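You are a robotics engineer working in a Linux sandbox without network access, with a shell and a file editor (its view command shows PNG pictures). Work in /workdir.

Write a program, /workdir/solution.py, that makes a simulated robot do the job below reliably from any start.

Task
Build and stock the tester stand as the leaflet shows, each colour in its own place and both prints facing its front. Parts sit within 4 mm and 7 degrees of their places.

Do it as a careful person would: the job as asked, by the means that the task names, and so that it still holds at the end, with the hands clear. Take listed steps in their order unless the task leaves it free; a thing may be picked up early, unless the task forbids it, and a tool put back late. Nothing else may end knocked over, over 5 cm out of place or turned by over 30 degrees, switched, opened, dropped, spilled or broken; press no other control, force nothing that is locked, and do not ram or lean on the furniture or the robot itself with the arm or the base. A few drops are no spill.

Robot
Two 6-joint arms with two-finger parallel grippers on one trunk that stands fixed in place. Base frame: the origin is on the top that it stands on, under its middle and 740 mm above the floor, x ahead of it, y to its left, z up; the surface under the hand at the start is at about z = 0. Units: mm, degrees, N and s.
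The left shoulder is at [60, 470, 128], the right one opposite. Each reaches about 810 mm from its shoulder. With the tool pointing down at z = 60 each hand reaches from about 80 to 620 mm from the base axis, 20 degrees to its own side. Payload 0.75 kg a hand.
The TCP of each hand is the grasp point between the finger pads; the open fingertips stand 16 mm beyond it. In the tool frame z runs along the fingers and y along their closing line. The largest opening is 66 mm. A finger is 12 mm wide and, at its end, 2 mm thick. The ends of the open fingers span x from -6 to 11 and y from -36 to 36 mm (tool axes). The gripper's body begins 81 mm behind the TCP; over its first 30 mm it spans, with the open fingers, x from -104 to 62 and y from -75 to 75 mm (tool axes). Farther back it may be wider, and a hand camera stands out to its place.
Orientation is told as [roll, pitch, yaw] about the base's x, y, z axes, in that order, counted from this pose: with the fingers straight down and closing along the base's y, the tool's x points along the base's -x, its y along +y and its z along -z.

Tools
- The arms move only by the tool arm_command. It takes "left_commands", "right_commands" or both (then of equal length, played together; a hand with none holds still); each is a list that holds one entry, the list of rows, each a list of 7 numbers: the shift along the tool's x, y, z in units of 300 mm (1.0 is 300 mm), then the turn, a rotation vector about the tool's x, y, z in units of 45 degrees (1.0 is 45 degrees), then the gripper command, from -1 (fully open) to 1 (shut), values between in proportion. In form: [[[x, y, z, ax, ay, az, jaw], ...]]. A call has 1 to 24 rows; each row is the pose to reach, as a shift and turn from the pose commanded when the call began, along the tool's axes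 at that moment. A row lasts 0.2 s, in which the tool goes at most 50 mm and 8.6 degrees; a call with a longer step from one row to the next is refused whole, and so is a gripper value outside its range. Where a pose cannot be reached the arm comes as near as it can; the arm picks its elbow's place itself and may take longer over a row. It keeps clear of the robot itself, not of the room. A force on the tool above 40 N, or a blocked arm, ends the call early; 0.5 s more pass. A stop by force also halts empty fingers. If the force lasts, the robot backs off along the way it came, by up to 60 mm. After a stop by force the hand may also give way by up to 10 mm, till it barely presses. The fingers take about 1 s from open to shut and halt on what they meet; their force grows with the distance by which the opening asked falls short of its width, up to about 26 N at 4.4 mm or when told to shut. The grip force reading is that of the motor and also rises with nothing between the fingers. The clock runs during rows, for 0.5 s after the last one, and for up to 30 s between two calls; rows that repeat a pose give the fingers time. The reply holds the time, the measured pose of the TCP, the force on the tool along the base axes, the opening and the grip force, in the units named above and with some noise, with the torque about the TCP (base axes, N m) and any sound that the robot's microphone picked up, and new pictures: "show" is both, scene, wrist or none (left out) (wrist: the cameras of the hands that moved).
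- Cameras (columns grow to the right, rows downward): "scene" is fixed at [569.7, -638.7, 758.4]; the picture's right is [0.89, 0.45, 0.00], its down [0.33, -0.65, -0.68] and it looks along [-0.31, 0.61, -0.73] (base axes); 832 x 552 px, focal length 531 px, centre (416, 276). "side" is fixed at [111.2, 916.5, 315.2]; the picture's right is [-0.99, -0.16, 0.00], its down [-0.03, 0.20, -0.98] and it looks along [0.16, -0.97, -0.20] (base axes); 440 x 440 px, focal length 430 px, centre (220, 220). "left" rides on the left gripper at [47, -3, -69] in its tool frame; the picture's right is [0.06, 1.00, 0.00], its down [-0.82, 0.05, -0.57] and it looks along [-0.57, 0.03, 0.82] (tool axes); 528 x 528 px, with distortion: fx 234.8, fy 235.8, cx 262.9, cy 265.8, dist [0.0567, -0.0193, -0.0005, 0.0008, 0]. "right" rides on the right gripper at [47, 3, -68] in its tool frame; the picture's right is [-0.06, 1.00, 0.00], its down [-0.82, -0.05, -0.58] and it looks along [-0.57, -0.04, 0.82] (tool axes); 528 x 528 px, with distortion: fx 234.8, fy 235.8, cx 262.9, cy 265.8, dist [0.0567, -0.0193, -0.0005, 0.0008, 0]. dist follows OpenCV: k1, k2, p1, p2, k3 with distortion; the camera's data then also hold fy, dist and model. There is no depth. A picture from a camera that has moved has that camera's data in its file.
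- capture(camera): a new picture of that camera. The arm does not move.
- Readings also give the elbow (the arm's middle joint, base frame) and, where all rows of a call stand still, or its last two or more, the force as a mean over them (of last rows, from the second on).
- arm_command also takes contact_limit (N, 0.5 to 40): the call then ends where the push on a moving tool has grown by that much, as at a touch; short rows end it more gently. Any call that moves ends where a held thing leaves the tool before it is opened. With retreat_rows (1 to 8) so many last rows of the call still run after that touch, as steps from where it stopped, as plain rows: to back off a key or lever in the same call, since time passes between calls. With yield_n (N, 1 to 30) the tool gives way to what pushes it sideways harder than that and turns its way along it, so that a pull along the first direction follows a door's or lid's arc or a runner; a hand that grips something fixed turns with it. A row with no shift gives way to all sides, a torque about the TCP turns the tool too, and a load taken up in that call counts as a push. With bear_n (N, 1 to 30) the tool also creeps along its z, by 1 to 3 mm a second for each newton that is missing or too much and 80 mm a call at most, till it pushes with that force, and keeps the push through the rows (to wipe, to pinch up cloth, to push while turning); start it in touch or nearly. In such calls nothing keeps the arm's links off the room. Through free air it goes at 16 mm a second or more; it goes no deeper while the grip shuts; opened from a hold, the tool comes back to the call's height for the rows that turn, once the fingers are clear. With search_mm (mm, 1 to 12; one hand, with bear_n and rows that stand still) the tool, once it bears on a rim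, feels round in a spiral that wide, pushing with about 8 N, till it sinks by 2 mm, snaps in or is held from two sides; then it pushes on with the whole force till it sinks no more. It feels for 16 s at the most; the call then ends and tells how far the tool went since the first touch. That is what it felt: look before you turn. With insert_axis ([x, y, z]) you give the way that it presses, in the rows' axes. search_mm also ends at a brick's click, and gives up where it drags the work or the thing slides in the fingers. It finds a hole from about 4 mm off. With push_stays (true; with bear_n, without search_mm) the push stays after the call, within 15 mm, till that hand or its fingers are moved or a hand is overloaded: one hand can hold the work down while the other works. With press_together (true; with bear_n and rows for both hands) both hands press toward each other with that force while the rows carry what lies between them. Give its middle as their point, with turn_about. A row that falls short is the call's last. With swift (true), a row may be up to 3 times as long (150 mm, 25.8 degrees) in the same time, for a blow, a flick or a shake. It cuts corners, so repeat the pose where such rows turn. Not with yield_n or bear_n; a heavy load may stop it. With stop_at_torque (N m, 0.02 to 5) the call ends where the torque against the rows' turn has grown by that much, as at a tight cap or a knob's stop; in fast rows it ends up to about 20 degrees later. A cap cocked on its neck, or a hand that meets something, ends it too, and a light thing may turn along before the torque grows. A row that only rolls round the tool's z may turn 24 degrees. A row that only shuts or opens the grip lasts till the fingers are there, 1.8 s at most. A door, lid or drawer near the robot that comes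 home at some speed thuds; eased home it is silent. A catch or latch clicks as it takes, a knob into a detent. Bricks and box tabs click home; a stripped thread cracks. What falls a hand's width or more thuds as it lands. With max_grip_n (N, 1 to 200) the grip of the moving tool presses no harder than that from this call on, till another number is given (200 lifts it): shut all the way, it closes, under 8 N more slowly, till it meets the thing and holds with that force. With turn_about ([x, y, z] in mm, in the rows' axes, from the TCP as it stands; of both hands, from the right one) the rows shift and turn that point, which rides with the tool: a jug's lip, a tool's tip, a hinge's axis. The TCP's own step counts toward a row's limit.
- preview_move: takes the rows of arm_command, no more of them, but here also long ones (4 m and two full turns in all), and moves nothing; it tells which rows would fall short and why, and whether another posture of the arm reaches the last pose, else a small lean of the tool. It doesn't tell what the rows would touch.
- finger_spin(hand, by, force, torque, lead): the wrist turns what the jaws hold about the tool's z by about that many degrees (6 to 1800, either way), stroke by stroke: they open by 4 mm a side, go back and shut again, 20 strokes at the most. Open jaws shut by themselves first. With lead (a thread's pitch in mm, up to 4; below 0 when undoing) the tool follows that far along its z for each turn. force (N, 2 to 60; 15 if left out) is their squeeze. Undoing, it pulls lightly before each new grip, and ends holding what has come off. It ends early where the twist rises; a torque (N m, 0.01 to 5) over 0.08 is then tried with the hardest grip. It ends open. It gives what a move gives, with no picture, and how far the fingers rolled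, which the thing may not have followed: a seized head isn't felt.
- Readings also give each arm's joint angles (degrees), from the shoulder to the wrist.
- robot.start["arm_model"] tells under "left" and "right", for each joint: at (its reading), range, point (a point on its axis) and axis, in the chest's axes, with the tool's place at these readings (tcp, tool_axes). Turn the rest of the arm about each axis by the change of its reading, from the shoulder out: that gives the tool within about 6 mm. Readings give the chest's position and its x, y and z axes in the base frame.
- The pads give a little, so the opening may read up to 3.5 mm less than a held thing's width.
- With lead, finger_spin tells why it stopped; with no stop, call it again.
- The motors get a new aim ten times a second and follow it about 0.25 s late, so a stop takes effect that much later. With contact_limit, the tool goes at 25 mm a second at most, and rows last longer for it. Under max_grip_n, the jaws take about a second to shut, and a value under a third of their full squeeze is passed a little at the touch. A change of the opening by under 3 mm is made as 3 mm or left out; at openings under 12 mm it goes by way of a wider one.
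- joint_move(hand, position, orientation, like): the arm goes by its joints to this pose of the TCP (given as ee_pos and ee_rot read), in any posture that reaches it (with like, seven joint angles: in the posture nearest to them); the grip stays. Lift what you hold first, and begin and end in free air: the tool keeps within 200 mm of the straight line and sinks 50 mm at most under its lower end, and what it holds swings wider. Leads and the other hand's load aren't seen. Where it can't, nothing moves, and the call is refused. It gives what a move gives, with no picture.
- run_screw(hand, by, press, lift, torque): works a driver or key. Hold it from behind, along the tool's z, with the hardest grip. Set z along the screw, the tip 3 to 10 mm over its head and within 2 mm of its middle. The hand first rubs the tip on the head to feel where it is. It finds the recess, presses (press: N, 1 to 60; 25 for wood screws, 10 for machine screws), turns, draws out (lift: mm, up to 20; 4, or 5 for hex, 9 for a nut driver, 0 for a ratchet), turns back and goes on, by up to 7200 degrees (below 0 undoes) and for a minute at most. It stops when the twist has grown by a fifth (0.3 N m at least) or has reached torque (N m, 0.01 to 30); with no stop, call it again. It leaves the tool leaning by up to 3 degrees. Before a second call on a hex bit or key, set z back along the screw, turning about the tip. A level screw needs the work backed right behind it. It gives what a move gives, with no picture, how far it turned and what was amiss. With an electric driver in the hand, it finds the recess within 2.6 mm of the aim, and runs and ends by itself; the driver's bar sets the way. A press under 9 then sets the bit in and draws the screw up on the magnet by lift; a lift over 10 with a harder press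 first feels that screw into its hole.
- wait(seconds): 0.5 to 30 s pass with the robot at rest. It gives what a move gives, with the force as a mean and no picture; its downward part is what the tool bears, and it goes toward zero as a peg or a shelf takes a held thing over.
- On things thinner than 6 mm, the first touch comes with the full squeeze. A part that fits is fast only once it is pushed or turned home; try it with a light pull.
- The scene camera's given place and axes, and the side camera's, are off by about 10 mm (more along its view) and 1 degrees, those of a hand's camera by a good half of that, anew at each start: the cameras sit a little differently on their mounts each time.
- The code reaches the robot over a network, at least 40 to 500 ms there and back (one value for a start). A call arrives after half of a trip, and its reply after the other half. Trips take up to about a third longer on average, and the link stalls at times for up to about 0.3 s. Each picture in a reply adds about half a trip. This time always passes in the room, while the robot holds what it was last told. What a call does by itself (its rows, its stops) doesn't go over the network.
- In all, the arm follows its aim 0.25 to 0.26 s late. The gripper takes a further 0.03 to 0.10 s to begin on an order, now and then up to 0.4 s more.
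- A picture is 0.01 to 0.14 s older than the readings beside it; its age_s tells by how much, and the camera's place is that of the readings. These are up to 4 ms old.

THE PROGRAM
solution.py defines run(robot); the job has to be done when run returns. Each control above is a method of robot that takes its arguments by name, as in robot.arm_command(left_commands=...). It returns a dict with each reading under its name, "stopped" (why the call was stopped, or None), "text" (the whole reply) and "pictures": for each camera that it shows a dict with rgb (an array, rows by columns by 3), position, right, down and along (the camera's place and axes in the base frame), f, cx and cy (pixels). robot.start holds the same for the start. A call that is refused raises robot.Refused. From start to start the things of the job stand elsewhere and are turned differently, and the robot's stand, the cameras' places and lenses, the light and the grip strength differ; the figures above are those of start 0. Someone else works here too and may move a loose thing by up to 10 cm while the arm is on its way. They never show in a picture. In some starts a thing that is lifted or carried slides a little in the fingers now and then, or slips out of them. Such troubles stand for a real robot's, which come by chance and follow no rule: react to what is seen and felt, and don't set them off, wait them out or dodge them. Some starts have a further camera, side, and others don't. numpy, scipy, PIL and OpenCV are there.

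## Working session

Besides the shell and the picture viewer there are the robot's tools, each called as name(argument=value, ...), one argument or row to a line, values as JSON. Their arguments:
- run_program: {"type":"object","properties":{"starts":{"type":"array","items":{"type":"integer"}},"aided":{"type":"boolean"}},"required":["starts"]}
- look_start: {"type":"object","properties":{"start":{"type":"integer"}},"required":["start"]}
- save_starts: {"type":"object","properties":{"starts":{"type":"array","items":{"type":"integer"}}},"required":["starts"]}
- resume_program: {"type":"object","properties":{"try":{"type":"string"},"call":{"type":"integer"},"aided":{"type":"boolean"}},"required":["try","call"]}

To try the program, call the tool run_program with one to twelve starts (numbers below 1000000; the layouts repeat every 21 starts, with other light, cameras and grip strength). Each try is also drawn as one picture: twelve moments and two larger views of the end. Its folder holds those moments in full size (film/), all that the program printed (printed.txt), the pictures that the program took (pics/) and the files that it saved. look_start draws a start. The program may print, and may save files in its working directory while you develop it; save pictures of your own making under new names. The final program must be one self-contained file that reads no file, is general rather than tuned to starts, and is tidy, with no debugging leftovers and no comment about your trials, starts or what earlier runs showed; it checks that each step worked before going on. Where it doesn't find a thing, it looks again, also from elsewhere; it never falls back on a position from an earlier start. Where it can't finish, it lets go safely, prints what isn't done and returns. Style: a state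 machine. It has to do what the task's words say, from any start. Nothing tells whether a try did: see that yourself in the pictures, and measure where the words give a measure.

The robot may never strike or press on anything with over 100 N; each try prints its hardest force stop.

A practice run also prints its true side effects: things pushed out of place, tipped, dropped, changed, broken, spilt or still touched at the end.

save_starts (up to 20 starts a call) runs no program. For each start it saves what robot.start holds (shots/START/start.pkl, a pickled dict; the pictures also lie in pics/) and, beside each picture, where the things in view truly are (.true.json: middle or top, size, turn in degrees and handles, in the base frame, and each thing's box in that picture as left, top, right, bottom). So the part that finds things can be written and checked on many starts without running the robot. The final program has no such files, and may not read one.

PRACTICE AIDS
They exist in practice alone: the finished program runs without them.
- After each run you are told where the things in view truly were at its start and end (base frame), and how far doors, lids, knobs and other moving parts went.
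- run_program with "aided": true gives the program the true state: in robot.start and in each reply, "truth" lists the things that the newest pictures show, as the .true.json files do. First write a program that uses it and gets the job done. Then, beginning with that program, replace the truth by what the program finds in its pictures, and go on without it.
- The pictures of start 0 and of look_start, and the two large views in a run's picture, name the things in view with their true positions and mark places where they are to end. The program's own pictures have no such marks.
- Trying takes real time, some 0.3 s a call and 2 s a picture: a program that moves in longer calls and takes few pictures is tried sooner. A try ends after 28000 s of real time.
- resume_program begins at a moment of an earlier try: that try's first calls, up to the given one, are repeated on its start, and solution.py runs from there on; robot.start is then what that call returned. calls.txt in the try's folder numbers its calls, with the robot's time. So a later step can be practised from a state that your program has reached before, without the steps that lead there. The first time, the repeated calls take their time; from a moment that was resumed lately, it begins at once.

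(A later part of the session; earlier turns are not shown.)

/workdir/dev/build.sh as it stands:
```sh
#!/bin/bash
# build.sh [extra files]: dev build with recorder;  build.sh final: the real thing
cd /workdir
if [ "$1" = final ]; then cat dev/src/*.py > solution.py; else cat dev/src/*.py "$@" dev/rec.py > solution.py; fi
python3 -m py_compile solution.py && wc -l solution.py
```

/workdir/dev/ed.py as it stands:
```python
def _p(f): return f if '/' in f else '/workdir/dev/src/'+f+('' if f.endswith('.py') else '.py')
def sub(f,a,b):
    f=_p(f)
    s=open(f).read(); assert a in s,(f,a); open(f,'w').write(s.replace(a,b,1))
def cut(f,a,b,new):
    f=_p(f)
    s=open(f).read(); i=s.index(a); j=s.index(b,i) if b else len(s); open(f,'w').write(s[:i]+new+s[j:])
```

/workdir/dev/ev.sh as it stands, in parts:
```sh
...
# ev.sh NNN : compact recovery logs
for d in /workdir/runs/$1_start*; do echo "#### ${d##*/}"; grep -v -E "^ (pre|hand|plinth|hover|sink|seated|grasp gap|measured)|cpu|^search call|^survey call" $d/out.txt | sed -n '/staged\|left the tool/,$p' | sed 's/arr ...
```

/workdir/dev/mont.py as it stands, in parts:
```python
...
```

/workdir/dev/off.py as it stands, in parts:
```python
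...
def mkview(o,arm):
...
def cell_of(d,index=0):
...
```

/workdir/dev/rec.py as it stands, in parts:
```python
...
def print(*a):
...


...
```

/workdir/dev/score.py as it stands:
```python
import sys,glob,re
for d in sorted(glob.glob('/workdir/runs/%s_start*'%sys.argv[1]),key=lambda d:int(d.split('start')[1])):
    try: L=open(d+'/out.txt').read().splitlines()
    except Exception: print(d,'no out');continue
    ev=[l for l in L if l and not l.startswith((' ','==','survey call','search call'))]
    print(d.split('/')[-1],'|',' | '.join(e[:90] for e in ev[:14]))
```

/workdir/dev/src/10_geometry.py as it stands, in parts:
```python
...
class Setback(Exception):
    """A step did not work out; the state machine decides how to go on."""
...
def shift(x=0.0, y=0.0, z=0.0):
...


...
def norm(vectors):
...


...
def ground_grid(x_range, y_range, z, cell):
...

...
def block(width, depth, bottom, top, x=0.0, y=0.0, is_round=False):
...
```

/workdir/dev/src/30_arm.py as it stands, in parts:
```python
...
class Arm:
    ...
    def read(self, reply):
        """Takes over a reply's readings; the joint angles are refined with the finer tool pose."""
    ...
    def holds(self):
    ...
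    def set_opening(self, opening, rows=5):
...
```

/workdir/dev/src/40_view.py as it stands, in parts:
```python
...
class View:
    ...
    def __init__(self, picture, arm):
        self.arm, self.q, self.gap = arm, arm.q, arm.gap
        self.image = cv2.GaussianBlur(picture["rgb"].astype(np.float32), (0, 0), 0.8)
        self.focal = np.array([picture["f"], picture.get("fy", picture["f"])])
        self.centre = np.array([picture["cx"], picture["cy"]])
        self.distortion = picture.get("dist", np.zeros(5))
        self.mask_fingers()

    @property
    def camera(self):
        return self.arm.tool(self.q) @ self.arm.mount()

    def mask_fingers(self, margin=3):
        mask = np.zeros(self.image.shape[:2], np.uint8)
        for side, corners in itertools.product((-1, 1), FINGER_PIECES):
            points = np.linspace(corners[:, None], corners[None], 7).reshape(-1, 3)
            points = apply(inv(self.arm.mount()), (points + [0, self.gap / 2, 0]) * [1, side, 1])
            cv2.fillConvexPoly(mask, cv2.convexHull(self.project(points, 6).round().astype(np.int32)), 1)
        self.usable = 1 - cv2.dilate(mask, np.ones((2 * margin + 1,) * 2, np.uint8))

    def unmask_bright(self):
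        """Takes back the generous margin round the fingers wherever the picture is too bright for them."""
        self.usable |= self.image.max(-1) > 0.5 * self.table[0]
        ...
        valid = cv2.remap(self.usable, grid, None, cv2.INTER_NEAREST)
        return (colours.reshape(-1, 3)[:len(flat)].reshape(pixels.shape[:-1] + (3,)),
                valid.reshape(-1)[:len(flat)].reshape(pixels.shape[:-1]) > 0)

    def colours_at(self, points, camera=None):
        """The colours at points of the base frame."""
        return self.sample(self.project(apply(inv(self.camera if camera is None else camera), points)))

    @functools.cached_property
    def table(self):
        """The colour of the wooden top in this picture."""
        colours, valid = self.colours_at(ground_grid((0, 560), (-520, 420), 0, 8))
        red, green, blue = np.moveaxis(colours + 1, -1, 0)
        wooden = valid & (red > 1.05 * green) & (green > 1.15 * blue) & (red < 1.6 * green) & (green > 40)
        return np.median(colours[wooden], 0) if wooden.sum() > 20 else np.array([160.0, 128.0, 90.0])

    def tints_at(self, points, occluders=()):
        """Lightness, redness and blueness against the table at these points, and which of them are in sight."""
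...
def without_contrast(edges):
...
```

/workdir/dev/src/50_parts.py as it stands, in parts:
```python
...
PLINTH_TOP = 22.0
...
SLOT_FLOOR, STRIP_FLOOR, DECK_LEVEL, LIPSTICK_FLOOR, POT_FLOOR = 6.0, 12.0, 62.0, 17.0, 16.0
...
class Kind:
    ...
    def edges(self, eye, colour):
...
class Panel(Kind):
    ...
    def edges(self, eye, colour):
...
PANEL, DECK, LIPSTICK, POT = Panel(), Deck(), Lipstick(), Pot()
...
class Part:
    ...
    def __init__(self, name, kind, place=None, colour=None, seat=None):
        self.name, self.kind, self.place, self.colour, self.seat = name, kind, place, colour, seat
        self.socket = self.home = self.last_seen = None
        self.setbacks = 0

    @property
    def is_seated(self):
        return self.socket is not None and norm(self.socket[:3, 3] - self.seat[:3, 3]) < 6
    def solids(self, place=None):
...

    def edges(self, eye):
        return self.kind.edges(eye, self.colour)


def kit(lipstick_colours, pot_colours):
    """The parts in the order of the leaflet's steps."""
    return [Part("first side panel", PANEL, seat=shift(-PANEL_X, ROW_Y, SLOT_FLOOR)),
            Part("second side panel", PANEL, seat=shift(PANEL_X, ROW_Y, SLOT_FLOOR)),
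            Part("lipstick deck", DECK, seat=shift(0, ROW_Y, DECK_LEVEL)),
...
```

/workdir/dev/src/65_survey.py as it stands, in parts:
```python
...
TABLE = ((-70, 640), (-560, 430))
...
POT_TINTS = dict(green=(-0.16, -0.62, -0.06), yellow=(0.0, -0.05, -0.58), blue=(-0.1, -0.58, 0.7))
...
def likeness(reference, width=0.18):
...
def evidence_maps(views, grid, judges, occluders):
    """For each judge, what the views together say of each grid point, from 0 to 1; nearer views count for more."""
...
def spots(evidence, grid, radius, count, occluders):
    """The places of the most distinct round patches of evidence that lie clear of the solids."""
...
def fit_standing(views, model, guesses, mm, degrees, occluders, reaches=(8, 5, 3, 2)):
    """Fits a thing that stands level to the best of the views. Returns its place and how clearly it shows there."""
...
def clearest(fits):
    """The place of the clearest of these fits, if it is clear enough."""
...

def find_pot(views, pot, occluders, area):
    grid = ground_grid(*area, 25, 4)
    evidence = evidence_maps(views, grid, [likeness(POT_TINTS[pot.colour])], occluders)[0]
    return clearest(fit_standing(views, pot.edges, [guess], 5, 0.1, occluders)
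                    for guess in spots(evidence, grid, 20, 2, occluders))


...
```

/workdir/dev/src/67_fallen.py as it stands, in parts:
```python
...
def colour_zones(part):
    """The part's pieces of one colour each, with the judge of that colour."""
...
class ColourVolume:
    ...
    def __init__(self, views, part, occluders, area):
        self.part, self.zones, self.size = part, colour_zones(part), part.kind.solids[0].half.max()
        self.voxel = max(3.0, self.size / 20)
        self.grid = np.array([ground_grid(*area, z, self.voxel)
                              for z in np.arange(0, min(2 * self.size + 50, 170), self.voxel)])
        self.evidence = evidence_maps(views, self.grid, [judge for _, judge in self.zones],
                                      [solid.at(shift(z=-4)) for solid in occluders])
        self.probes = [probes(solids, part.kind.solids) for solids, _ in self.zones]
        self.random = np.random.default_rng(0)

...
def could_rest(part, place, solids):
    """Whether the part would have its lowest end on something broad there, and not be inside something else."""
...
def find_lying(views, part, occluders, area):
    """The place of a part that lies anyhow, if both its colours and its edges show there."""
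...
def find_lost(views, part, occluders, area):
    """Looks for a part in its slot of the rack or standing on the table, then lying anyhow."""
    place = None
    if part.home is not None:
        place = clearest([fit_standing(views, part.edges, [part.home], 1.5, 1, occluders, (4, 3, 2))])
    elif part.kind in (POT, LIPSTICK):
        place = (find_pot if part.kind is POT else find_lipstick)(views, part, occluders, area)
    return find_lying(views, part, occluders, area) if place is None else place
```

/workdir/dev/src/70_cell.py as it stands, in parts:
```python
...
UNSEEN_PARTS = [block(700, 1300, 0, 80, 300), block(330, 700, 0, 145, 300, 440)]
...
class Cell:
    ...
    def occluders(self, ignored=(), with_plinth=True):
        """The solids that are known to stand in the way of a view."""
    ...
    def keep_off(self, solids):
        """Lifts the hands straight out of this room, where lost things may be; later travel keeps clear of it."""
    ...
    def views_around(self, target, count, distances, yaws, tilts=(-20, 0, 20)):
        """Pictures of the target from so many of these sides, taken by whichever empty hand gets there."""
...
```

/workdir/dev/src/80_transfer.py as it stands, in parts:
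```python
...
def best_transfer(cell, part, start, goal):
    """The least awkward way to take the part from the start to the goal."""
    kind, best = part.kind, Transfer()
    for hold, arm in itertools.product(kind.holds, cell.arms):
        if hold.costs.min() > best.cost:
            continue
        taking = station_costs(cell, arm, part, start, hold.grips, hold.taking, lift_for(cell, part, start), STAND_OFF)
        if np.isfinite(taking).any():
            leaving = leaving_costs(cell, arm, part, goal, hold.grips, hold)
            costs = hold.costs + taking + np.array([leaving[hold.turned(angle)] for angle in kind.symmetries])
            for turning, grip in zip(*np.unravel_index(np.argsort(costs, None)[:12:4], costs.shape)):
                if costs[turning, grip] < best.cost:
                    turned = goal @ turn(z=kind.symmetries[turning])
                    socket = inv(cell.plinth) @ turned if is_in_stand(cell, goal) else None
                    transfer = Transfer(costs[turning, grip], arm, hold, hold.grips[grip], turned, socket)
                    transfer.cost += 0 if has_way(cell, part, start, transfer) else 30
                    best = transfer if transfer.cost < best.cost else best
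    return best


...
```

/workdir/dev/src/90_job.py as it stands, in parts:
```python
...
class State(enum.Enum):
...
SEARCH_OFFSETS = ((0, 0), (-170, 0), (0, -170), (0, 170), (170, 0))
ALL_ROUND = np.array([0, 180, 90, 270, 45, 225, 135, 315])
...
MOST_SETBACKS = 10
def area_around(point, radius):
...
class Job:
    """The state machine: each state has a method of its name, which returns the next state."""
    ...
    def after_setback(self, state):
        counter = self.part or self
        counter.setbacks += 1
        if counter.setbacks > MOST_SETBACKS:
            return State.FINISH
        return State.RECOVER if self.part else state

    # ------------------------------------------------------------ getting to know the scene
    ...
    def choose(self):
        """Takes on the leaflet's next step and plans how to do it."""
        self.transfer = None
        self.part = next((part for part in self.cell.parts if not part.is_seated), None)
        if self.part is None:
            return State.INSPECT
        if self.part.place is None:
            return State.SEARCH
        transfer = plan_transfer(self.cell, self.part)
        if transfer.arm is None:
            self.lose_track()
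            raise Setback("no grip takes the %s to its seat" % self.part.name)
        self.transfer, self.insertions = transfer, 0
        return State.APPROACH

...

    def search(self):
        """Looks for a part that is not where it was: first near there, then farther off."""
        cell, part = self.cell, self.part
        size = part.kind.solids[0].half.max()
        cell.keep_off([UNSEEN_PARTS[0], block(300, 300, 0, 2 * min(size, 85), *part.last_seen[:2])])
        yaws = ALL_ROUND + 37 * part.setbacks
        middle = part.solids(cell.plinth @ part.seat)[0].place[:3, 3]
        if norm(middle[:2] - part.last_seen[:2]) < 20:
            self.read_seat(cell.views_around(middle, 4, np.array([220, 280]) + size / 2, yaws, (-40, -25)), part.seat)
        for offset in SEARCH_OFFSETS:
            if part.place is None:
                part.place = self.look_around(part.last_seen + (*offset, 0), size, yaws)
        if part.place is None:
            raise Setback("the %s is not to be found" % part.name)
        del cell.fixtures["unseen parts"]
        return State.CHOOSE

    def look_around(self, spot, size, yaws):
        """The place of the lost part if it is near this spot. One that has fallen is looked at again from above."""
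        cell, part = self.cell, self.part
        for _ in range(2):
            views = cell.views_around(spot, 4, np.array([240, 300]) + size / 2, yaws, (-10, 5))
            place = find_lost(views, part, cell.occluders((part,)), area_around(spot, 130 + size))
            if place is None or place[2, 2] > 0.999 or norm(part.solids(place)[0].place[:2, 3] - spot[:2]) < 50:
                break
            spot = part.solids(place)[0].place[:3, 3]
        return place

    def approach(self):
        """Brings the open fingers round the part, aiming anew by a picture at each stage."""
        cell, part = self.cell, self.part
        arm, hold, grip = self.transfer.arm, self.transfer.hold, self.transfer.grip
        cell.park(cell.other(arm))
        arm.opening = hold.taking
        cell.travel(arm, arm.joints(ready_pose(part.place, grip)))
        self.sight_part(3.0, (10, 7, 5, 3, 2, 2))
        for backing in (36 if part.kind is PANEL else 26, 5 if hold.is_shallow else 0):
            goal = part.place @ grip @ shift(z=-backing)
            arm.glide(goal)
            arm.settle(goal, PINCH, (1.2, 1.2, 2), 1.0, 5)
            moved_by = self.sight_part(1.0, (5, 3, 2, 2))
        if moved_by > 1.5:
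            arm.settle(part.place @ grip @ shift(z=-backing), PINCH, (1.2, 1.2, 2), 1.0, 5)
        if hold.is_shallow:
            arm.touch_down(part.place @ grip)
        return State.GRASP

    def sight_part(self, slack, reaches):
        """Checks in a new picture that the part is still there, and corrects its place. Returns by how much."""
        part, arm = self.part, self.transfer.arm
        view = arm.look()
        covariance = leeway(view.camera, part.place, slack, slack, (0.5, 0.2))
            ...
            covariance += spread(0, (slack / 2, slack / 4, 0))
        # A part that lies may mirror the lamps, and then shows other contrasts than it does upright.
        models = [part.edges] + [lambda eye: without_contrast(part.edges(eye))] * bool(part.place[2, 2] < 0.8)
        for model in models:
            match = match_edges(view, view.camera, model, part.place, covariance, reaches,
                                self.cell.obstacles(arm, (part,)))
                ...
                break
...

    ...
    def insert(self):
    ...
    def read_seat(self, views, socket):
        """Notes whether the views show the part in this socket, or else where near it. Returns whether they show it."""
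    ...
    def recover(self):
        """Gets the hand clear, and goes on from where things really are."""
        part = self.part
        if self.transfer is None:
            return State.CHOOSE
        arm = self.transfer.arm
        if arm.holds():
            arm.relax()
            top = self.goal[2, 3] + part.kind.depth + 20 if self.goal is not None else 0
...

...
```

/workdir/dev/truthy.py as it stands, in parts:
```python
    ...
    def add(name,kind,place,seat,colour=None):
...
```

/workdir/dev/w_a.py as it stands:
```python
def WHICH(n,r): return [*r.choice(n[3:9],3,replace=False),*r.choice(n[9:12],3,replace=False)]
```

```bash
cd /workdir && cat > /tmp/e.py <<'E'
exec(open('dev/ed.py').read())
# (a)
sub('90_job','''        # A part that lies may mirror the lamps, and then shows other contrasts than it does upright.
        models = [part.edges] + [lambda eye: without_contrast(part.edges(eye))] * bool(part.place[2, 2] < 0.8)
        for model in models:
''','''        # A part that lies, or is seen from low down, may mirror its surroundings and then shows other contrasts.
        for model in (part.edges, lambda eye: without_contrast(part.edges(eye))):
''')
# (b)
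sub('50_parts','''        self.setbacks = 0

    @property
    def is_seated''','''        self.setbacks, self.tried_tools = 0, []

    @property
    def is_seated''')
sub('50_parts','''    def edges(self, eye):
        return self.kind.edges(eye, self.colour)
''','''    def edges(self, eye):
        return self.kind.edges(eye, self.colour)

    def times_tried(self, tools):
        """For each of these tool poses, how often a hand has already gone for the part with a like one."""
        gaps = abs(tools - np.reshape(self.tried_tools, (-1, 1, 4, 4)))
        return ((norm(gaps[..., :3, 3]) < 15) & (gaps[..., :3, :3].max((2, 3)) < 0.6)).sum(0)
''')
sub('80_transfer','''        if np.isfinite(taking).any():
''','''        taking += 5 * part.times_tried(start @ hold.grips)
        if np.isfinite(taking).any():
''')
sub('90_job','''        self.transfer, self.insertions = transfer, 0
''','''        self.part.tried_tools.append(self.part.place @ transfer.grip)
        self.transfer, self.insertions = transfer, 0
''')
# (c)
sub('90_job','''        if counter.setbacks > MOST_SETBACKS:
            return State.FINISH
        return State.RECOVER if self.part else state
''','''        following = State.RECOVER if self.part else state
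        return State.FINISH if following is state and counter.setbacks > MOST_SETBACKS else following
''')
sub('90_job','''        """Gets the hand clear, and goes on from where things really are."""
        part = self.part
        if self.transfer is None:
            return State.CHOOSE
        arm = self.transfer.arm
        if arm.holds():
''','''        """Gets the hands clear, and goes on from where things really are, unless that has failed too often."""
        part = self.part
        following = State.CHOOSE if self.transfer is None else self.withdraw()
        if part.place is None:
            height = min(2 * part.kind.size, 170)
            self.cell.keep_off([UNSEEN_PARTS[0], block(300, 300, 0, height, *part.last_seen[:2])])
        return following if part.setbacks <= MOST_SETBACKS else State.FINISH

    def withdraw(self):
        """Takes the hand back from where the setback came. Returns the state to go on with."""
        part, arm = self.part, self.transfer.arm
        if arm.holds():
''')
sub('50_parts','''    @functools.cached_property
    def skin(self):''','''    @property
    def size(self):
        """Half of its greatest length."""
        return self.solids[0].half.max()

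    @functools.cached_property
    def skin(self):''')
sub('67_fallen','colour_zones(part), part.kind.solids[0].half.max()','colour_zones(part), part.kind.size')
# (d)
cut('90_job','    def search(self):','    def approach(self):','''    def search(self):
        """Looks for a part that is not where it was: first near there and in its seat, then farther off."""
        cell, part = self.cell, self.part
        yaws = ALL_ROUND + 37 * part.setbacks
        seat = part.solids(cell.plinth @ part.seat)[0].place[:3, 3]
        looks = [(self.look_around, part.last_seen + (*offset, 0)) for offset in SEARCH_OFFSETS]
        looks.insert(0 if norm(seat[:2] - part.last_seen[:2]) < 20 else 1, (self.look_at_seat, seat))
        for look, spot in looks:
            look(spot, yaws)
            if part.place is not None:
                del cell.fixtures["unseen parts"]
                return State.CHOOSE
        raise Setback("the %s is not to be found" % part.name)

    def look_at_seat(self, spot, yaws):
        distances = np.array([220, 280]) + self.part.kind.size / 2
        self.read_seat(self.cell.views_around(spot, 4, distances, yaws, (-40, -25)), self.part.seat)

    def look_around(self, spot, yaws):
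        """Notes the lost part's place if it is near this spot. One that has fallen is looked at again from above."""
        cell, part, size = self.cell, self.part, self.part.kind.size
        for _ in range(2):
            views = cell.views_around(spot, 4, np.array([240, 300]) + size / 2, yaws, (-10, 5))
            place = find_lost(views, part, cell.occluders((part,)), area_around(spot, 130 + size))
            if place is None or place[2, 2] > 0.999 or norm(part.solids(place)[0].place[:2, 3] - spot[:2]) < 50:
                break
            spot = part.solids(place)[0].place[:3, 3]
        part.place = place

''')
sub('65_survey','''def find_pot(views, pot, occluders, area):
    grid = ground_grid(*area, 25, 4)
''','''def find_pot(views, pot, occluders, area, level=0.0):
    grid = ground_grid(*area, level + 25, 4)
''')
sub('65_survey','''    return clearest(fit_standing(views, pot.edges, [guess], 5, 0.1, occluders)
''','''    return clearest(fit_standing(views, pot.edges, [shift(z=level) @ guess], 5, 0.1, occluders)
''')
sub('67_fallen','''    """Looks for a part in its slot of the rack or standing on the table, then lying anyhow."""''','''    """Looks for a part in its slot of the rack or standing on the table or the plinth, then lying anyhow."""''')
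sub('67_fallen','''    return find_lying(views, part, occluders, area) if place is None else place
''','''    if place is None and part.kind is POT:
        place = find_pot(views, part, occluders, area, PLINTH_TOP)
        place = place if place is not None and could_rest(part, place, occluders) else None
    return find_lying(views, part, occluders, area) if place is None else place
''')
E
python /tmp/e.py; grep -n "half.max()\|half\[:2\].max" dev/src/*.py | cut -c1-140; cat > dev/t_141b.py <<'E'
exec(open('/workdir/dev/off.py').read())
import re
# replay every recorded pot search of the drop runs through the plinth-level finder
for d in sorted(glob.glob('runs/035_*')):
    c,log,notes=cell_of(d);arms=c.arms
    groups=[];last=None
    for i,o in enumerate(log):
        if o['tag'] and o['tag'].startswith('search') and 'pot' in o['tag']:
            if last is None or i!=last+1: groups.append([o['tag'][7:],[]])
            last=i
            if o['pictures']: groups[-1][1].append(i)
    seen=set()
    for name,idx in groups:
        if name in seen: continue
        seen.add(name)
        views=[mkview(log[i],a) for i in idx[:4] for a in arms if a.name in log[i]['pictures']]
        p=[p for p in c.parts if p.name==name][0]
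        for q in c.parts[:9]: q.place=c.plinth@q.seat
        occ=[s for s in c.occluders((p,))]
        r=[find_pot(views,p,occ,TABLE,l) for l in (0,PLINTH_TOP)]
        print(d[5:],name,[None if x is None else (x[:3,3].round(),bool(could_rest(p,x,occ))) for x in r],'seat',(c.plinth@p.seat)[:3,3].round())
E
python dev/t_141b.py
```

```text
dev/src/50_parts.py:122:        return self.solids[0].half.max()
dev/src/50_parts.py:146:        if self.solids[0].half[:2].max() > 25:
dev/src/50_parts.py:154:        tilt = np.cross(UP, end) * rise / (2 * half.max()) / DEG
dev/src/50_parts.py:155:        return shift(*end * half.max()) @ turn(*tilt) @ shift(*-end * half.max())
dev/src/67_fallen.py:23:        points = Solid(np.eye(4), half).surface(max(solid.half.max() / 5, 7))
035_start137 green balm pot [(array([ 215., -235.,    0.]), True), None] seat [202.  62.  16.]
035_start137 yellow balm pot [(array([  38., -276.,    0.]), True), None] seat [269.  57.  16.]
035_start137 blue balm pot [(array([ 140., -243.,    0.]), True), None] seat [337.  52.  16.]
035_start141 green balm pot [(array([318., -31.,   0.]), True), None] seat [126.  28.  16.]
035_start141 yellow balm pot [(array([ 354., -373.,    0.]), True), None] seat [150. -35.  16.]
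035_start141 blue balm pot [None, None] seat [173. -99.  16.]
035_start144 green balm pot [None, None] seat [268. 105.  16.]
035_start144 yellow balm pot [(array([ 223., -200.,    0.]), True), None] seat [268.  37.  16.]
035_start144 blue balm pot [(array([200., -44.,   0.]), True), None] seat [268. -31.  16.]
035_start147 green balm pot [(array([ 552., -213.,    0.]), True), None] seat [390. 105.  16.]
035_start147 yellow balm pot [(array([ 272., -206.,    0.]), True), None] seat [324. 121.  16.]
```

```bash
cd /workdir && cat > dev/t_141c.py <<'E'
exec(open('/workdir/dev/off.py').read())
d='runs/035_start141'
c,log,notes=cell_of(d);arms=c.arms
idx=[i for i,o in enumerate(log) if o['tag']=='search blue balm pot' and o['pictures']]
p=c.parts[11]
for q in c.parts[:11]: q.place=c.plinth@q.seat
occ=c.occluders((p,))
for k in (0,20,40):
    views=[mkview(log[i],a) for i in idx[k:k+4] for a in arms if a.name in log[i]['pictures']]
    grid=ground_grid(*TABLE,47,4);ev=evidence_maps(views,grid,[likeness(POT_TINTS['blue'])],occ)[0]
    for g in spots(ev,grid,20,2,occ):
        print(k,g[:2,3],ev.max().round(2),[(f[0][:3,3].round(1),round(f[1],2)) for f in (fit_standing(views,p.edges,[shift(z=z)@g],5,.1,occ) for z in (16,19,22))])
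E
python dev/t_141c.py
```

```text
0 [ 174. -100.] 0.91 [(array([173. , -98.8,  16. ]), np.float64(0.57)), (array([173.3, -99.8,  19. ]), np.float64(0.53)), (array([172.5, -98.5,  22. ]), np.float64(0.43))]
0 [ 478. -184.] 0.91 [(array([ 472.6, -182.4,   16. ]), np.float64(0.33)), (array([ 469.8, -182.3,   19. ]), np.float64(0.34)), (array([ 466.8, -182. ,   22. ]), np.float64(0.34))]
20 [ 174. -104.] 0.82 [(array([172.9, -98.7,  16. ]), np.float64(0.58)), (array([173.4, -99.6,  19. ]), np.float64(0.55)), (array([ 174.1, -100.7,   22. ]), np.float64(0.48))]
20 [ 474. -184.] 0.82 [(array([ 466.4, -181.9,   16. ]), np.float64(0.24)), (array([ 462.8, -181.8,   19. ]), np.float64(0.24)), (array([ 473.4, -182. ,   22. ]), np.float64(0.22))]
40 [ 174. -100.] 0.9 [(array([172.9, -98.6,  16. ]), np.float64(0.63)), (array([172.8, -99.5,  19. ]), np.float64(0.59)), (array([ 172.5, -101.3,   22. ]), np.float64(0.5))]
40 [470. -52.] 0.9 [(array([475.7, -49.2,  16. ]), np.float64(0.27)), (array([472.3, -50.8,  19. ]), np.float64(0.27)), (array([469.4, -52.8,  22. ]), np.float64(0.27))]
```

```bash
cd /workdir && cat > /tmp/e.py <<'E'
exec(open('dev/ed.py').read())
sub('65_survey','''area, level=0.0):
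    grid = ground_grid(*area, level + 25, 4)
''','''area, levels=(0,)):
    grid = ground_grid(*area, max(levels) + 25, 4)
''')
sub('65_survey','''for guess in spots(evidence, grid, 20, 2, occluders))''','''for guess in spots(evidence, grid, 20, 2, occluders) for level in levels)''')
sub('67_fallen','area, PLINTH_TOP)','area, (POT_FLOOR, PLINTH_TOP))')
E
python /tmp/e.py; sed -i 's/for l in (0,PLINTH_TOP)/for l in ((0,),(16,22))/' dev/t_141b.py; python dev/t_141b.py | grep 141; (python dev/t_same.py runs/034_start146 & python dev/t_same.py runs/034_start142; wait) 2>&1 | tail
cat > dev/w_e.py <<'E'
def WHICH(n,r): return n[9:12]
E
cat > dev/late.py <<'E'
# ---- dev only: staged drops late in the carry, over the stand
DROP={}
_carry=Job.carry
def carry(self):
    arm,part=self.transfer.arm,self.part
    if not DROP:
        seed=int(abs(self.robot.start['left_ee_pos'][0]*10+self.robot.start['right_ee_pos'][2]*1000));r=np.random.default_rng(seed)
        names=[p.name for p in self.cell.parts];DROP['r']=r
        DROP['names']=set(WHICH(names,r));DROP['all']=set(DROP['names'])
    if part.name in DROP['names'] and self.transfer.socket is not None:
        DROP['names'].remove(part.name);pl=arm.play;back=int(DROP['r'].integers(3,7))
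        def play(aims,**k):
            del arm.play
            aims=aims[:max(2,len(aims)-back)]
            arm.play(aims+aims[-1:]*2)
            h=arm.held;arm.held=None;arm.set_opening(arm.width+8,5);arm.held=h;arm.gap=0
            raise Setback('staged drop of the '+part.name)
        arm.play=play
    return _carry(self)
Job.carry=carry
_choose=Job.choose
def choose(self):
    if DROP and all(p.is_seated for p in self.cell.parts if p.name in DROP['all']): return State.FINISH
    return _choose(self)
Job.choose=choose
E
dev/build.sh dev/spy.py dev/drop.py dev/w_a.py
```

```text
035_start141 green balm pot [(array([318., -31.,   0.]), True), None] seat [126.  28.  16.]
035_start141 yellow balm pot [(array([ 354., -373.,    0.]), True), None] seat [150. -35.  16.]
035_start141 blue balm pot [None, (array([173., -99.,  16.]), True)] seat [173. -99.  16.]
approach: the green balm pot is not where it was
insert: the header card has not found its slot
The tester stand is built and stocked.
runs/034_start146 530 530 worst 0
approach: the blue balm pot is not where it was
The tester stand is built and stocked.
runs/034_start142 498 498 worst 0
2809 solution.py
```

run_program(
  starts=[141,147,139,140],
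)

```text
start 141: the program ran to its end; ended at 1581 s after 621 calls; force stops 0; side effects: none; picture: runs/036_start141/film.png
truly, at the start (base frame, mm): tester plinth middle [182.0, -24.0, 11.0], turned -70.0 degrees; side panel middle [216.0, 290.0, 38.0], turned -90.0 degrees; side panel middle [216.0, 210.0, 38.0], turned -90.0 degrees; header card middle [381.0, 250.0, 72.0], turned -90.0 degrees; front strip middle [306.0, 250.0, 22.0], turned -90.0 degrees; lipstick deck middle [382.0, -248.0, 17.0], turned -85.0 degrees; beige lipstick middle [97.0, -238.0, 37.0], turned -55.0 degrees; pink lipstick middle [524.0, -337.0, 37.0], turned 80.0 degrees; orange lipstick middle [403.0, -74.0, 37.0], turned 117.0 degrees; red lipstick middle [388.0, 39.0, 37.0], turned 129.0 degrees; purple lipstick middle [244.0, -228.0, 37.0], turned -89.0 degrees; brown lipstick middle [311.0, -235.0, 37.0], turned 5.0 degrees; green balm pot middle [343.0, -55.0, 14.0], turned 65.0 degrees; yellow balm pot middle [312.0, -413.0, 14.0], turned 66.0 degrees; blue balm pot middle [162.0, -238.0, 14.0], turned 56.0 degrees; wooden rest middle [382.0, -248.0, 7.0], turned -85.0 degrees
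truly, at the end (base frame, mm): tester plinth middle [182.0, -24.0, 11.0], turned -70.0 degrees; side panel middle [162.0, 79.0, 40.0], turned -70.0 degrees; side panel middle [235.0, -116.0, 40.0], turned 110.0 degrees; header card middle [381.0, 250.0, 72.0], turned -90.0 degrees; front strip middle [306.0, 250.0, 22.0], turned -90.0 degrees; lipstick deck middle [198.0, -18.0, 65.0], turned -70.0 degrees; beige lipstick middle [171.0, 55.0, 54.0], turned 20.0 degrees; pink lipstick middle [182.0, 26.0, 54.0], turned 110.0 degrees; orange lipstick middle [194.0, -3.0, 54.0], turned 110.0 degrees; red lipstick middle [204.0, -32.0, 54.0], turned 110.0 degrees; purple lipstick middle [214.0, -61.0, 54.0], turned -160.0 degrees; brown lipstick middle [225.0, -90.0, 54.0], turned 20.0 degrees; green balm pot middle [123.0, 27.0, 30.0], turned -98.0 degrees; yellow balm pot middle [146.0, -37.0, 30.0], turned 150.0 degrees; blue balm pot middle [171.0, -101.0, 30.0], turned 96.0 degrees; round overcap middle [262.0, 531.0, 15.0], turned -90.0 degrees
calls 622 pictures 167 cpu 209 t 1581.2

start 147: the program ran to its end; ended at 1997 s after 729 calls; force stops 0; side effects: none; picture: runs/036_start147/film.png
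truly, at the start (base frame, mm): tester plinth middle [319.0, 80.0, 11.0], turned 166.0 degrees; side panel middle [266.0, 340.0, 38.0], turned -90.0 degrees; side panel middle [266.0, 260.0, 38.0], turned -90.0 degrees; header card middle [431.0, 300.0, 72.0], turned -90.0 degrees; front strip middle [356.0, 300.0, 22.0], turned -90.0 degrees; lipstick deck middle [430.0, -257.0, 17.0], turned -105.0 degrees; beige lipstick middle [410.0, -76.0, 37.0], turned 106.0 degrees; pink lipstick middle [154.0, -94.0, 37.0], turned -122.0 degrees; orange lipstick middle [129.0, -136.0, 37.0], turned -53.0 degrees; red lipstick middle [88.0, -274.0, 37.0], turned -135.0 degrees; purple lipstick middle [69.0, -180.0, 37.0], turned -110.0 degrees; brown lipstick middle [221.0, -180.0, 37.0], turned 126.0 degrees; green balm pot middle [584.0, -211.0, 14.0], turned -85.0 degrees; yellow balm pot middle [258.0, -325.0, 14.0], turned 178.0 degrees; blue balm pot middle [314.0, -121.0, 14.0], turned -85.0 degrees; wooden rest middle [430.0, -257.0, 7.0], turned -105.0 degrees
truly, at the end (base frame, mm): tester plinth middle [321.0, 86.0, 11.0], turned 166.0 degrees; side panel middle [216.0, 94.0, 40.0], turned -14.0 degrees; side panel middle [418.0, 44.0, 40.0], turned 166.0 degrees; header card middle [431.0, 300.0, 72.0], turned -90.0 degrees; front strip middle [356.0, 300.0, 22.0], turned -90.0 degrees; lipstick deck middle [317.0, 69.0, 65.0], turned -14.0 degrees; beige lipstick middle [393.0, 50.0, 54.0], turned 166.0 degrees; pink lipstick middle [363.0, 57.0, 54.0], turned 166.0 degrees; orange lipstick middle [333.0, 65.0, 54.0], turned 76.0 degrees; red lipstick middle [302.0, 74.0, 54.0], turned -14.0 degrees; purple lipstick middle [272.0, 80.0, 54.0], turned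 -14.0 degrees; brown lipstick middle [242.0, 88.0, 54.0], turned -13.0 degrees; green balm pot middle [397.0, 106.0, 30.0], turned -64.0 degrees; yellow balm pot middle [330.0, 123.0, 30.0], turned 167.0 degrees; blue balm pot middle [265.0, 139.0, 30.0], turned -167.0 degrees; round overcap middle [256.0, 577.0, 15.0], turned -90.0 degrees
calls 730 pictures 186 cpu 412 t 1996.6

start 139: the program ran to its end; ended at 1557 s after 656 calls; force stops 0; side effects: none; picture: runs/036_start139/film.png
truly, at the start (base frame, mm): tester plinth middle [313.0, 9.0, 11.0], turned -90.0 degrees; side panel middle [266.0, 340.0, 38.0], turned -90.0 degrees; side panel middle [266.0, 260.0, 38.0], turned -90.0 degrees; header card middle [431.0, 300.0, 72.0], turned -90.0 degrees; front strip middle [356.0, 300.0, 22.0], turned -90.0 degrees; lipstick deck middle [468.0, -201.0, 17.0], turned -90.0 degrees; beige lipstick middle [391.0, -243.0, 37.0], turned -150.0 degrees; pink lipstick middle [450.0, -39.0, 37.0], turned 8.0 degrees; orange lipstick middle [169.0, -207.0, 37.0], turned -124.0 degrees; red lipstick middle [291.0, -309.0, 37.0], turned -67.0 degrees; purple lipstick middle [94.0, 30.0, 37.0], turned -50.0 degrees; brown lipstick middle [165.0, -2.0, 37.0], turned -144.0 degrees; green balm pot middle [404.0, -369.0, 14.0], turned 130.0 degrees; yellow balm pot middle [141.0, -315.0, 14.0], turned 53.0 degrees; blue balm pot middle [325.0, -412.0, 14.0], turned 26.0 degrees; leaflet middle [631.0, 52.0, 133.0], turned -91.0 degrees
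truly, at the end (base frame, mm): tester plinth middle [313.0, 10.0, 11.0], turned -90.0 degrees; side panel middle [331.0, 114.0, 40.0], turned -90.0 degrees; side panel middle [331.0, -94.0, 40.0], turned 90.0 degrees; header card middle [431.0, 300.0, 72.0], turned -90.0 degrees; front strip middle [356.0, 300.0, 22.0], turned -90.0 degrees; lipstick deck middle [332.0, 11.0, 65.0], turned 90.0 degrees; beige lipstick middle [331.0, 88.0, 54.0], turned -90.0 degrees; pink lipstick middle [332.0, 57.0, 54.0], turned -180.0 degrees; orange lipstick middle [331.0, 26.0, 54.0], turned -90.0 degrees; red lipstick middle [331.0, -5.0, 54.0], turned -180.0 degrees; purple lipstick middle [332.0, -35.0, 54.0], turned -180.0 degrees; brown lipstick middle [332.0, -68.0, 54.0], turned -90.0 degrees; green balm pot middle [275.0, 79.0, 30.0], turned 109.0 degrees; yellow balm pot middle [275.0, 11.0, 30.0], turned 114.0 degrees; blue balm pot middle [275.0, -59.0, 30.0], turned 94.0 degrees; round overcap middle [256.0, 577.0, 15.0], turned -90.0 degrees
calls 657 pictures 178 cpu 261 t 1557.2

start 140: the program ran to its end; ended at 1912 s after 709 calls; force stops 0; side effects: none; picture: runs/036_start140/film.png
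truly, at the start (base frame, mm): tester plinth middle [213.0, 106.0, 11.0], turned 179.0 degrees; side panel middle [166.0, 340.0, 38.0], turned -90.0 degrees; side panel middle [166.0, 260.0, 38.0], turned -90.0 degrees; header card middle [331.0, 300.0, 72.0], turned -90.0 degrees; front strip middle [256.0, 300.0, 22.0], turned -90.0 degrees; lipstick deck middle [339.0, -198.0, 17.0], turned -85.0 degrees; beige lipstick middle [237.0, -258.0, 37.0], turned 17.0 degrees; pink lipstick middle [230.0, -23.0, 37.0], turned 39.0 degrees; orange lipstick middle [189.0, -75.0, 37.0], turned -77.0 degrees; red lipstick middle [114.0, -70.0, 37.0], turned 47.0 degrees; purple lipstick middle [320.0, -8.0, 37.0], turned 21.0 degrees; brown lipstick middle [438.0, -204.0, 37.0], turned 135.0 degrees; green balm pot middle [390.0, 60.0, 14.0], turned -162.0 degrees; yellow balm pot middle [303.0, -383.0, 14.0], turned 166.0 degrees; blue balm pot middle [198.0, -314.0, 14.0], turned 152.0 degrees; leaflet middle [532.0, 38.0, 133.0], turned -91.0 degrees
truly, at the end (base frame, mm): tester plinth middle [214.0, 106.0, 11.0], turned 180.0 degrees; side panel middle [318.0, 88.0, 40.0], turned 179.0 degrees; side panel middle [110.0, 88.0, 40.0], turned 180.0 degrees; header card middle [331.0, 300.0, 72.0], turned -90.0 degrees; front strip middle [256.0, 300.0, 22.0], turned -90.0 degrees; lipstick deck middle [214.0, 89.0, 65.0], turned 0.0 degrees; beige lipstick middle [292.0, 88.0, 54.0], turned 179.0 degrees; pink lipstick middle [261.0, 88.0, 54.0], turned 90.0 degrees; orange lipstick middle [229.0, 89.0, 54.0], turned -91.0 degrees; red lipstick middle [198.0, 88.0, 54.0], turned 89.0 degrees; purple lipstick middle [167.0, 89.0, 54.0], turned 90.0 degrees;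 brown lipstick middle [136.0, 89.0, 54.0], turned -90.0 degrees; green balm pot middle [282.0, 143.0, 30.0], turned -77.0 degrees; yellow balm pot middle [214.0, 143.0, 30.0], turned 35.0 degrees; blue balm pot middle [146.0, 144.0, 30.0], turned 135.0 degrees; round overcap middle [268.0, 582.0, 15.0], turned -90.0 degrees
calls 710 pictures 174 cpu 509 t 1912.3
```

```bash
cd /workdir; python dev/score.py 036 | sed 's/carry: staged drop of the/DROP/g; s/ lipstick//g; s/ balm pot//g'; cat > dev/w_e.py <<'E'
def WHICH(n,r): return [r.choice(n[3:9]),*r.choice(n[9:12],2,replace=False)]
E
dev/build.sh dev/spy.py dev/late.py dev/w_e.py
```

```text
036_start139 | survey: not found yet: purple | DROP pink | DROP red | DROP brown | DROP green | approach: the green is not where it was | DROP yellow | DROP blue | Not done: header card, front strip.
036_start140 | DROP pink | DROP orange | DROP red | DROP green | DROP yellow | approach: the yellow is not where it was | DROP blue | Not done: header card, front strip.
036_start141 | DROP beige | DROP red | DROP brown | DROP green | DROP yellow | DROP blue | Not done: header card, front strip.
036_start147 | survey: not found yet: red | DROP pink | DROP orange | DROP purple | DROP green | DROP yellow | DROP blue | Not done: header card, front strip.
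2804 solution.py
```

run_program(
  starts=[136,138,143,145],
)

```text
start 136: the program ran to its end; ended at 3028 s after 1021 calls; force stops 0; side effects: none; picture: runs/037_start136/film.png
truly, at the start (base frame, mm): tester plinth middle [320.0, 59.0, 11.0], turned -91.0 degrees; side panel middle [266.0, 340.0, 38.0], turned -90.0 degrees; side panel middle [266.0, 260.0, 38.0], turned -90.0 degrees; header card middle [431.0, 300.0, 72.0], turned -90.0 degrees; front strip middle [356.0, 300.0, 22.0], turned -90.0 degrees; lipstick deck middle [451.0, -193.0, 17.0], turned -80.0 degrees; beige lipstick middle [319.0, -158.0, 37.0], turned -42.0 degrees; pink lipstick middle [149.0, -163.0, 37.0], turned -39.0 degrees; orange lipstick middle [439.0, -34.0, 37.0], turned -50.0 degrees; red lipstick middle [230.0, -158.0, 37.0], turned 22.0 degrees; purple lipstick middle [156.0, -218.0, 37.0], turned -13.0 degrees; brown lipstick middle [314.0, -100.0, 37.0], turned 74.0 degrees; green balm pot middle [350.0, -235.0, 14.0], turned 16.0 degrees; yellow balm pot middle [269.0, -297.0, 14.0], turned 131.0 degrees; blue balm pot middle [486.0, -375.0, 14.0], turned 146.0 degrees; wooden rest middle [451.0, -193.0, 7.0], turned -80.0 degrees
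truly, at the end (base frame, mm): tester plinth middle [320.0, 60.0, 11.0], turned -91.0 degrees; side panel middle [339.0, 163.0, 40.0], turned -91.0 degrees; side panel middle [337.0, -45.0, 40.0], turned 89.0 degrees; header card middle [431.0, 300.0, 72.0], turned -90.0 degrees; front strip middle [356.0, 300.0, 22.0], turned -90.0 degrees; lipstick deck middle [339.0, 60.0, 65.0], turned -91.0 degrees; beige lipstick middle [339.0, 138.0, 54.0], turned -91.0 degrees; pink lipstick middle [339.0, 106.0, 54.0], turned 179.0 degrees; orange lipstick middle [339.0, 74.0, 54.0], turned -91.0 degrees; red lipstick middle [338.0, 45.0, 54.0], turned -91.0 degrees; purple lipstick middle [338.0, 14.0, 54.0], turned -1.0 degrees; brown lipstick middle [338.0, -18.0, 54.0], turned 179.0 degrees; green balm pot middle [64.0, -28.0, 20.0], turned 49.0 degrees; yellow balm pot middle [269.0, -297.0, 14.0], turned 131.0 degrees; blue balm pot middle [486.0, -375.0, 14.0], turned 146.0 degrees; round overcap middle [256.0, 577.0, 15.0], turned -90.0 degrees
calls 1022 pictures 341 cpu 337 t 3027.7

start 138: the program ran to its end; ended at 1110 s after 413 calls; force stops 0; side effects: none; picture: runs/037_start138/film.png
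truly, at the start (base frame, mm): tester plinth middle [257.0, 34.0, 11.0], turned 14.0 degrees; side panel middle [266.0, 340.0, 38.0], turned -90.0 degrees; side panel middle [266.0, 260.0, 38.0], turned -90.0 degrees; header card middle [431.0, 300.0, 72.0], turned -90.0 degrees; front strip middle [356.0, 300.0, 22.0], turned -90.0 degrees; lipstick deck middle [466.0, -207.0, 17.0], turned -90.0 degrees; beige lipstick middle [510.0, -375.0, 37.0], turned 20.0 degrees; pink lipstick middle [366.0, -156.0, 37.0], turned -55.0 degrees; orange lipstick middle [249.0, -198.0, 37.0], turned 44.0 degrees; red lipstick middle [336.0, 190.0, 37.0], turned 150.0 degrees; purple lipstick middle [293.0, -231.0, 37.0], turned 50.0 degrees; brown lipstick middle [139.0, -116.0, 37.0], turned 44.0 degrees; green balm pot middle [473.0, 15.0, 14.0], turned 57.0 degrees; yellow balm pot middle [108.0, -240.0, 14.0], turned -72.0 degrees; blue balm pot middle [308.0, -378.0, 14.0], turned 137.0 degrees; wooden rest middle [466.0, -207.0, 7.0], turned -90.0 degrees
truly, at the end (base frame, mm): tester plinth middle [258.0, 34.0, 11.0], turned 14.0 degrees; side panel middle [152.0, 26.0, 40.0], turned 14.0 degrees; side panel middle [354.0, 76.0, 40.0], turned 14.0 degrees; header card middle [431.0, 300.0, 72.0], turned -90.0 degrees; front strip middle [356.0, 300.0, 22.0], turned -90.0 degrees; lipstick deck middle [254.0, 51.0, 65.0], turned 14.0 degrees; beige lipstick middle [179.0, 34.0, 54.0], turned 104.0 degrees; pink lipstick middle [209.0, 41.0, 54.0], turned 14.0 degrees; orange lipstick middle [239.0, 48.0, 54.0], turned 14.0 degrees; red lipstick middle [269.0, 56.0, 54.0], turned 104.0 degrees; purple lipstick middle [299.0, 63.0, 54.0], turned 14.0 degrees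; brown lipstick middle [329.0, 69.0, 54.0], turned 104.0 degrees; green balm pot middle [201.0, -19.0, 30.0], turned 88.0 degrees; yellow balm pot middle [268.0, -3.0, 30.0], turned 43.0 degrees; blue balm pot middle [308.0, -378.0, 14.0], turned 137.0 degrees; round overcap middle [256.0, 577.0, 15.0], turned -90.0 degrees
calls 414 pictures 120 cpu 152 t 1110.2

start 143: the program ran to its end; ended at 1242 s after 476 calls; force stops 0; side effects: none; picture: runs/037_start143/film.png
truly, at the start (base frame, mm): tester plinth middle [292.0, 41.0, 11.0], turned -92.0 degrees; side panel middle [266.0, 340.0, 38.0], turned -90.0 degrees; side panel middle [266.0, 260.0, 38.0], turned -90.0 degrees; header card middle [431.0, 300.0, 72.0], turned -90.0 degrees; front strip middle [356.0, 300.0, 22.0], turned -90.0 degrees; lipstick deck middle [460.0, -141.0, 17.0], turned -95.0 degrees; beige lipstick middle [388.0, -257.0, 37.0], turned -119.0 degrees; pink lipstick middle [434.0, -316.0, 37.0], turned -148.0 degrees; orange lipstick middle [277.0, -286.0, 37.0], turned 58.0 degrees; red lipstick middle [362.0, -192.0, 37.0], turned -91.0 degrees; purple lipstick middle [108.0, -96.0, 37.0], turned 150.0 degrees; brown lipstick middle [106.0, -52.0, 37.0], turned 118.0 degrees; green balm pot middle [120.0, -288.0, 14.0], turned -41.0 degrees; yellow balm pot middle [291.0, -166.0, 14.0], turned 42.0 degrees; blue balm pot middle [259.0, -349.0, 14.0], turned 34.0 degrees; leaflet middle [621.0, 41.0, 133.0], turned -91.0 degrees
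truly, at the end (base frame, mm): tester plinth middle [292.0, 41.0, 11.0], turned -92.0 degrees; side panel middle [314.0, 144.0, 40.0], turned -92.0 degrees; side panel middle [306.0, -63.0, 40.0], turned 88.0 degrees; header card middle [431.0, 300.0, 72.0], turned -90.0 degrees; front strip middle [356.0, 300.0, 22.0], turned -90.0 degrees; lipstick deck middle [310.0, 41.0, 65.0], turned 88.0 degrees; beige lipstick middle [313.0, 118.0, 54.0], turned 88.0 degrees; pink lipstick middle [311.0, 88.0, 54.0], turned -92.0 degrees; orange lipstick middle [311.0, 57.0, 54.0], turned 178.0 degrees; red lipstick middle [310.0, 25.0, 54.0], turned 88.0 degrees; purple lipstick middle [308.0, -5.0, 54.0], turned 178.0 degrees; brown lipstick middle [307.0, -36.0, 54.0], turned -92.0 degrees; green balm pot middle [257.0, 110.0, 30.0], turned 33.0 degrees; yellow balm pot middle [254.0, 42.0, 30.0], turned 129.0 degrees; blue balm pot middle [259.0, -349.0, 14.0], turned 34.0 degrees; round overcap middle [256.0, 577.0, 15.0], turned -90.0 degrees
calls 477 pictures 132 cpu 182 t 1242.3

start 145: the program ran to its end; ended at 1969 s after 740 calls; force stops 0; side effects: none; picture: runs/037_start145/film.png
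truly, at the start (base frame, mm): tester plinth middle [258.0, 54.0, 11.0], turned 93.0 degrees; side panel middle [216.0, 340.0, 38.0], turned -90.0 degrees; side panel middle [216.0, 260.0, 38.0], turned -90.0 degrees; header card middle [381.0, 300.0, 72.0], turned -90.0 degrees; front strip middle [306.0, 300.0, 22.0], turned -90.0 degrees; lipstick deck middle [409.0, -214.0, 17.0], turned -78.0 degrees; beige lipstick middle [324.0, -120.0, 37.0], turned 147.0 degrees; pink lipstick middle [410.0, 71.0, 37.0], turned -100.0 degrees; orange lipstick middle [116.0, 43.0, 37.0], turned -13.0 degrees; red lipstick middle [437.0, 11.0, 37.0], turned 56.0 degrees; purple lipstick middle [378.0, -31.0, 37.0], turned -38.0 degrees; brown lipstick middle [306.0, -261.0, 37.0], turned -13.0 degrees; green balm pot middle [117.0, -23.0, 14.0], turned -159.0 degrees; yellow balm pot middle [105.0, -308.0, 14.0], turned 45.0 degrees; blue balm pot middle [257.0, -345.0, 14.0], turned -134.0 degrees; wooden rest middle [409.0, -214.0, 7.0], turned -78.0 degrees
truly, at the end (base frame, mm): tester plinth middle [258.0, 54.0, 11.0], turned 93.0 degrees; side panel middle [234.0, 157.0, 40.0], turned -87.0 degrees; side panel middle [245.0, -51.0, 40.0], turned -87.0 degrees; header card middle [381.0, 300.0, 72.0], turned -90.0 degrees; front strip middle [306.0, 300.0, 22.0], turned -90.0 degrees; lipstick deck middle [240.0, 54.0, 65.0], turned -87.0 degrees; beige lipstick middle [244.0, -23.0, 54.0], turned -177.0 degrees; pink lipstick middle [243.0, 7.0, 54.0], turned -177.0 degrees; orange lipstick middle [241.0, 38.0, 54.0], turned -87.0 degrees; red lipstick middle [239.0, 69.0, 54.0], turned 3.0 degrees; purple lipstick middle [238.0, 99.0, 54.0], turned -87.0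 degrees; brown lipstick middle [224.0, 120.0, 105.0], turned -94.0 degrees; green balm pot middle [299.0, -11.0, 30.0], turned -172.0 degrees; yellow balm pot middle [296.0, 56.0, 30.0], turned -57.0 degrees; blue balm pot middle [293.0, 124.0, 30.0], turned -68.0 degrees; round overcap middle [262.0, 581.0, 15.0], turned -90.0 degrees
calls 741 pictures 189 cpu 595 t 1969.3
```

```bash
cd /workdir; python dev/score.py 037 | sed 's/carry: staged drop of the/DROP/g; s/ lipstick//g; s/ balm pot//g' | cut -c1-420; sed -n '/staged drop of the brown/,/== green/p' runs/037_start145/out.txt | cut -c1-130 | head -40
```

```text
037_start136 | DROP pink | DROP green | search: the green is not to be found | search: the green is not to be found | search: the green is not to be found | search: the green is not to be found | search: the green is not to be found | search: the green is not to be found | search: the green is not to be found | search: the green is not to be found | search: the green is not to be found | search: the green is not to b
037_start138 | DROP red | DROP green | DROP yellow | Not done: blue, header card, front strip.
037_start143 | DROP beige | grasp: the fingers have not closed on the beige | DROP green | approach: the yellow is not where it was | DROP yellow | Not done: blue, header card, front strip.
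037_start145 | DROP brown | search: the brown is not to be found | DROP green | DROP blue | carry: the left arm was stopped: stopped in row 20 (left hand): the held thing left the to | Not done: header card, front strip.
carry: staged drop of the brown lipstick
 lost 4 None []
 plinth [-0.87  0.63 -0.68 -0.35  0.15  0.2 ] 0.75 315
 seated [-0.32 -0.09 -0.02  0.55 -1.68 -0.18] 0.22 53
 plinth [ 1.05 -0.5   1.15 -0.21 -0.49  0.08] 0.70 359
 seated [ 0.05 -0.02 -1.16  0.34 -0.05 -0.45] 0.37 57
 plinth [-0.84  0.13  0.2  -0.01 -0.05  0.14] 0.68 142
 seated [-0.14 -0.18 -0.69  1.43 -0.44 -0.47] 0.43 55
 plinth [ 0.05  1.04  1.15  0.08 -0.13 -0.21] 0.74 511
 seated [-0.16 -0.48 11.96  0.84  0.1  -0.17] 0.36 76
 lost 4 None []
 lost 4 None []
 lost 4 None []
 lost 4 None []
  cpu search 26
search: the brown lipstick is not to be found
 lost 4 None []
 plinth [ 0.15 -0.86 -0.55 -0.64  0.04  0.07] 0.78 265
 seated [ 0.07 -0.23  1.16  1.58  0.26 -0.71] 0.23 55
 plinth [ 0.35 -0.11  1.1   0.13 -0.29 -0.  ] 0.72 374
 seated [-0.16 -0.26 -1.91  1.34 -0.92  0.18] 0.37 56
 plinth [ 0.35 -0.25  1.24  0.13 -0.31 -0.11] 0.72 232
 seated [ 0.45 -0.13  0.16  1.16  1.95  0.02] 0.50 58
search call 408 []
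== green balm pot right cost 0.1 tilt 0 [ 0.  0. 15.] seat call 408
```

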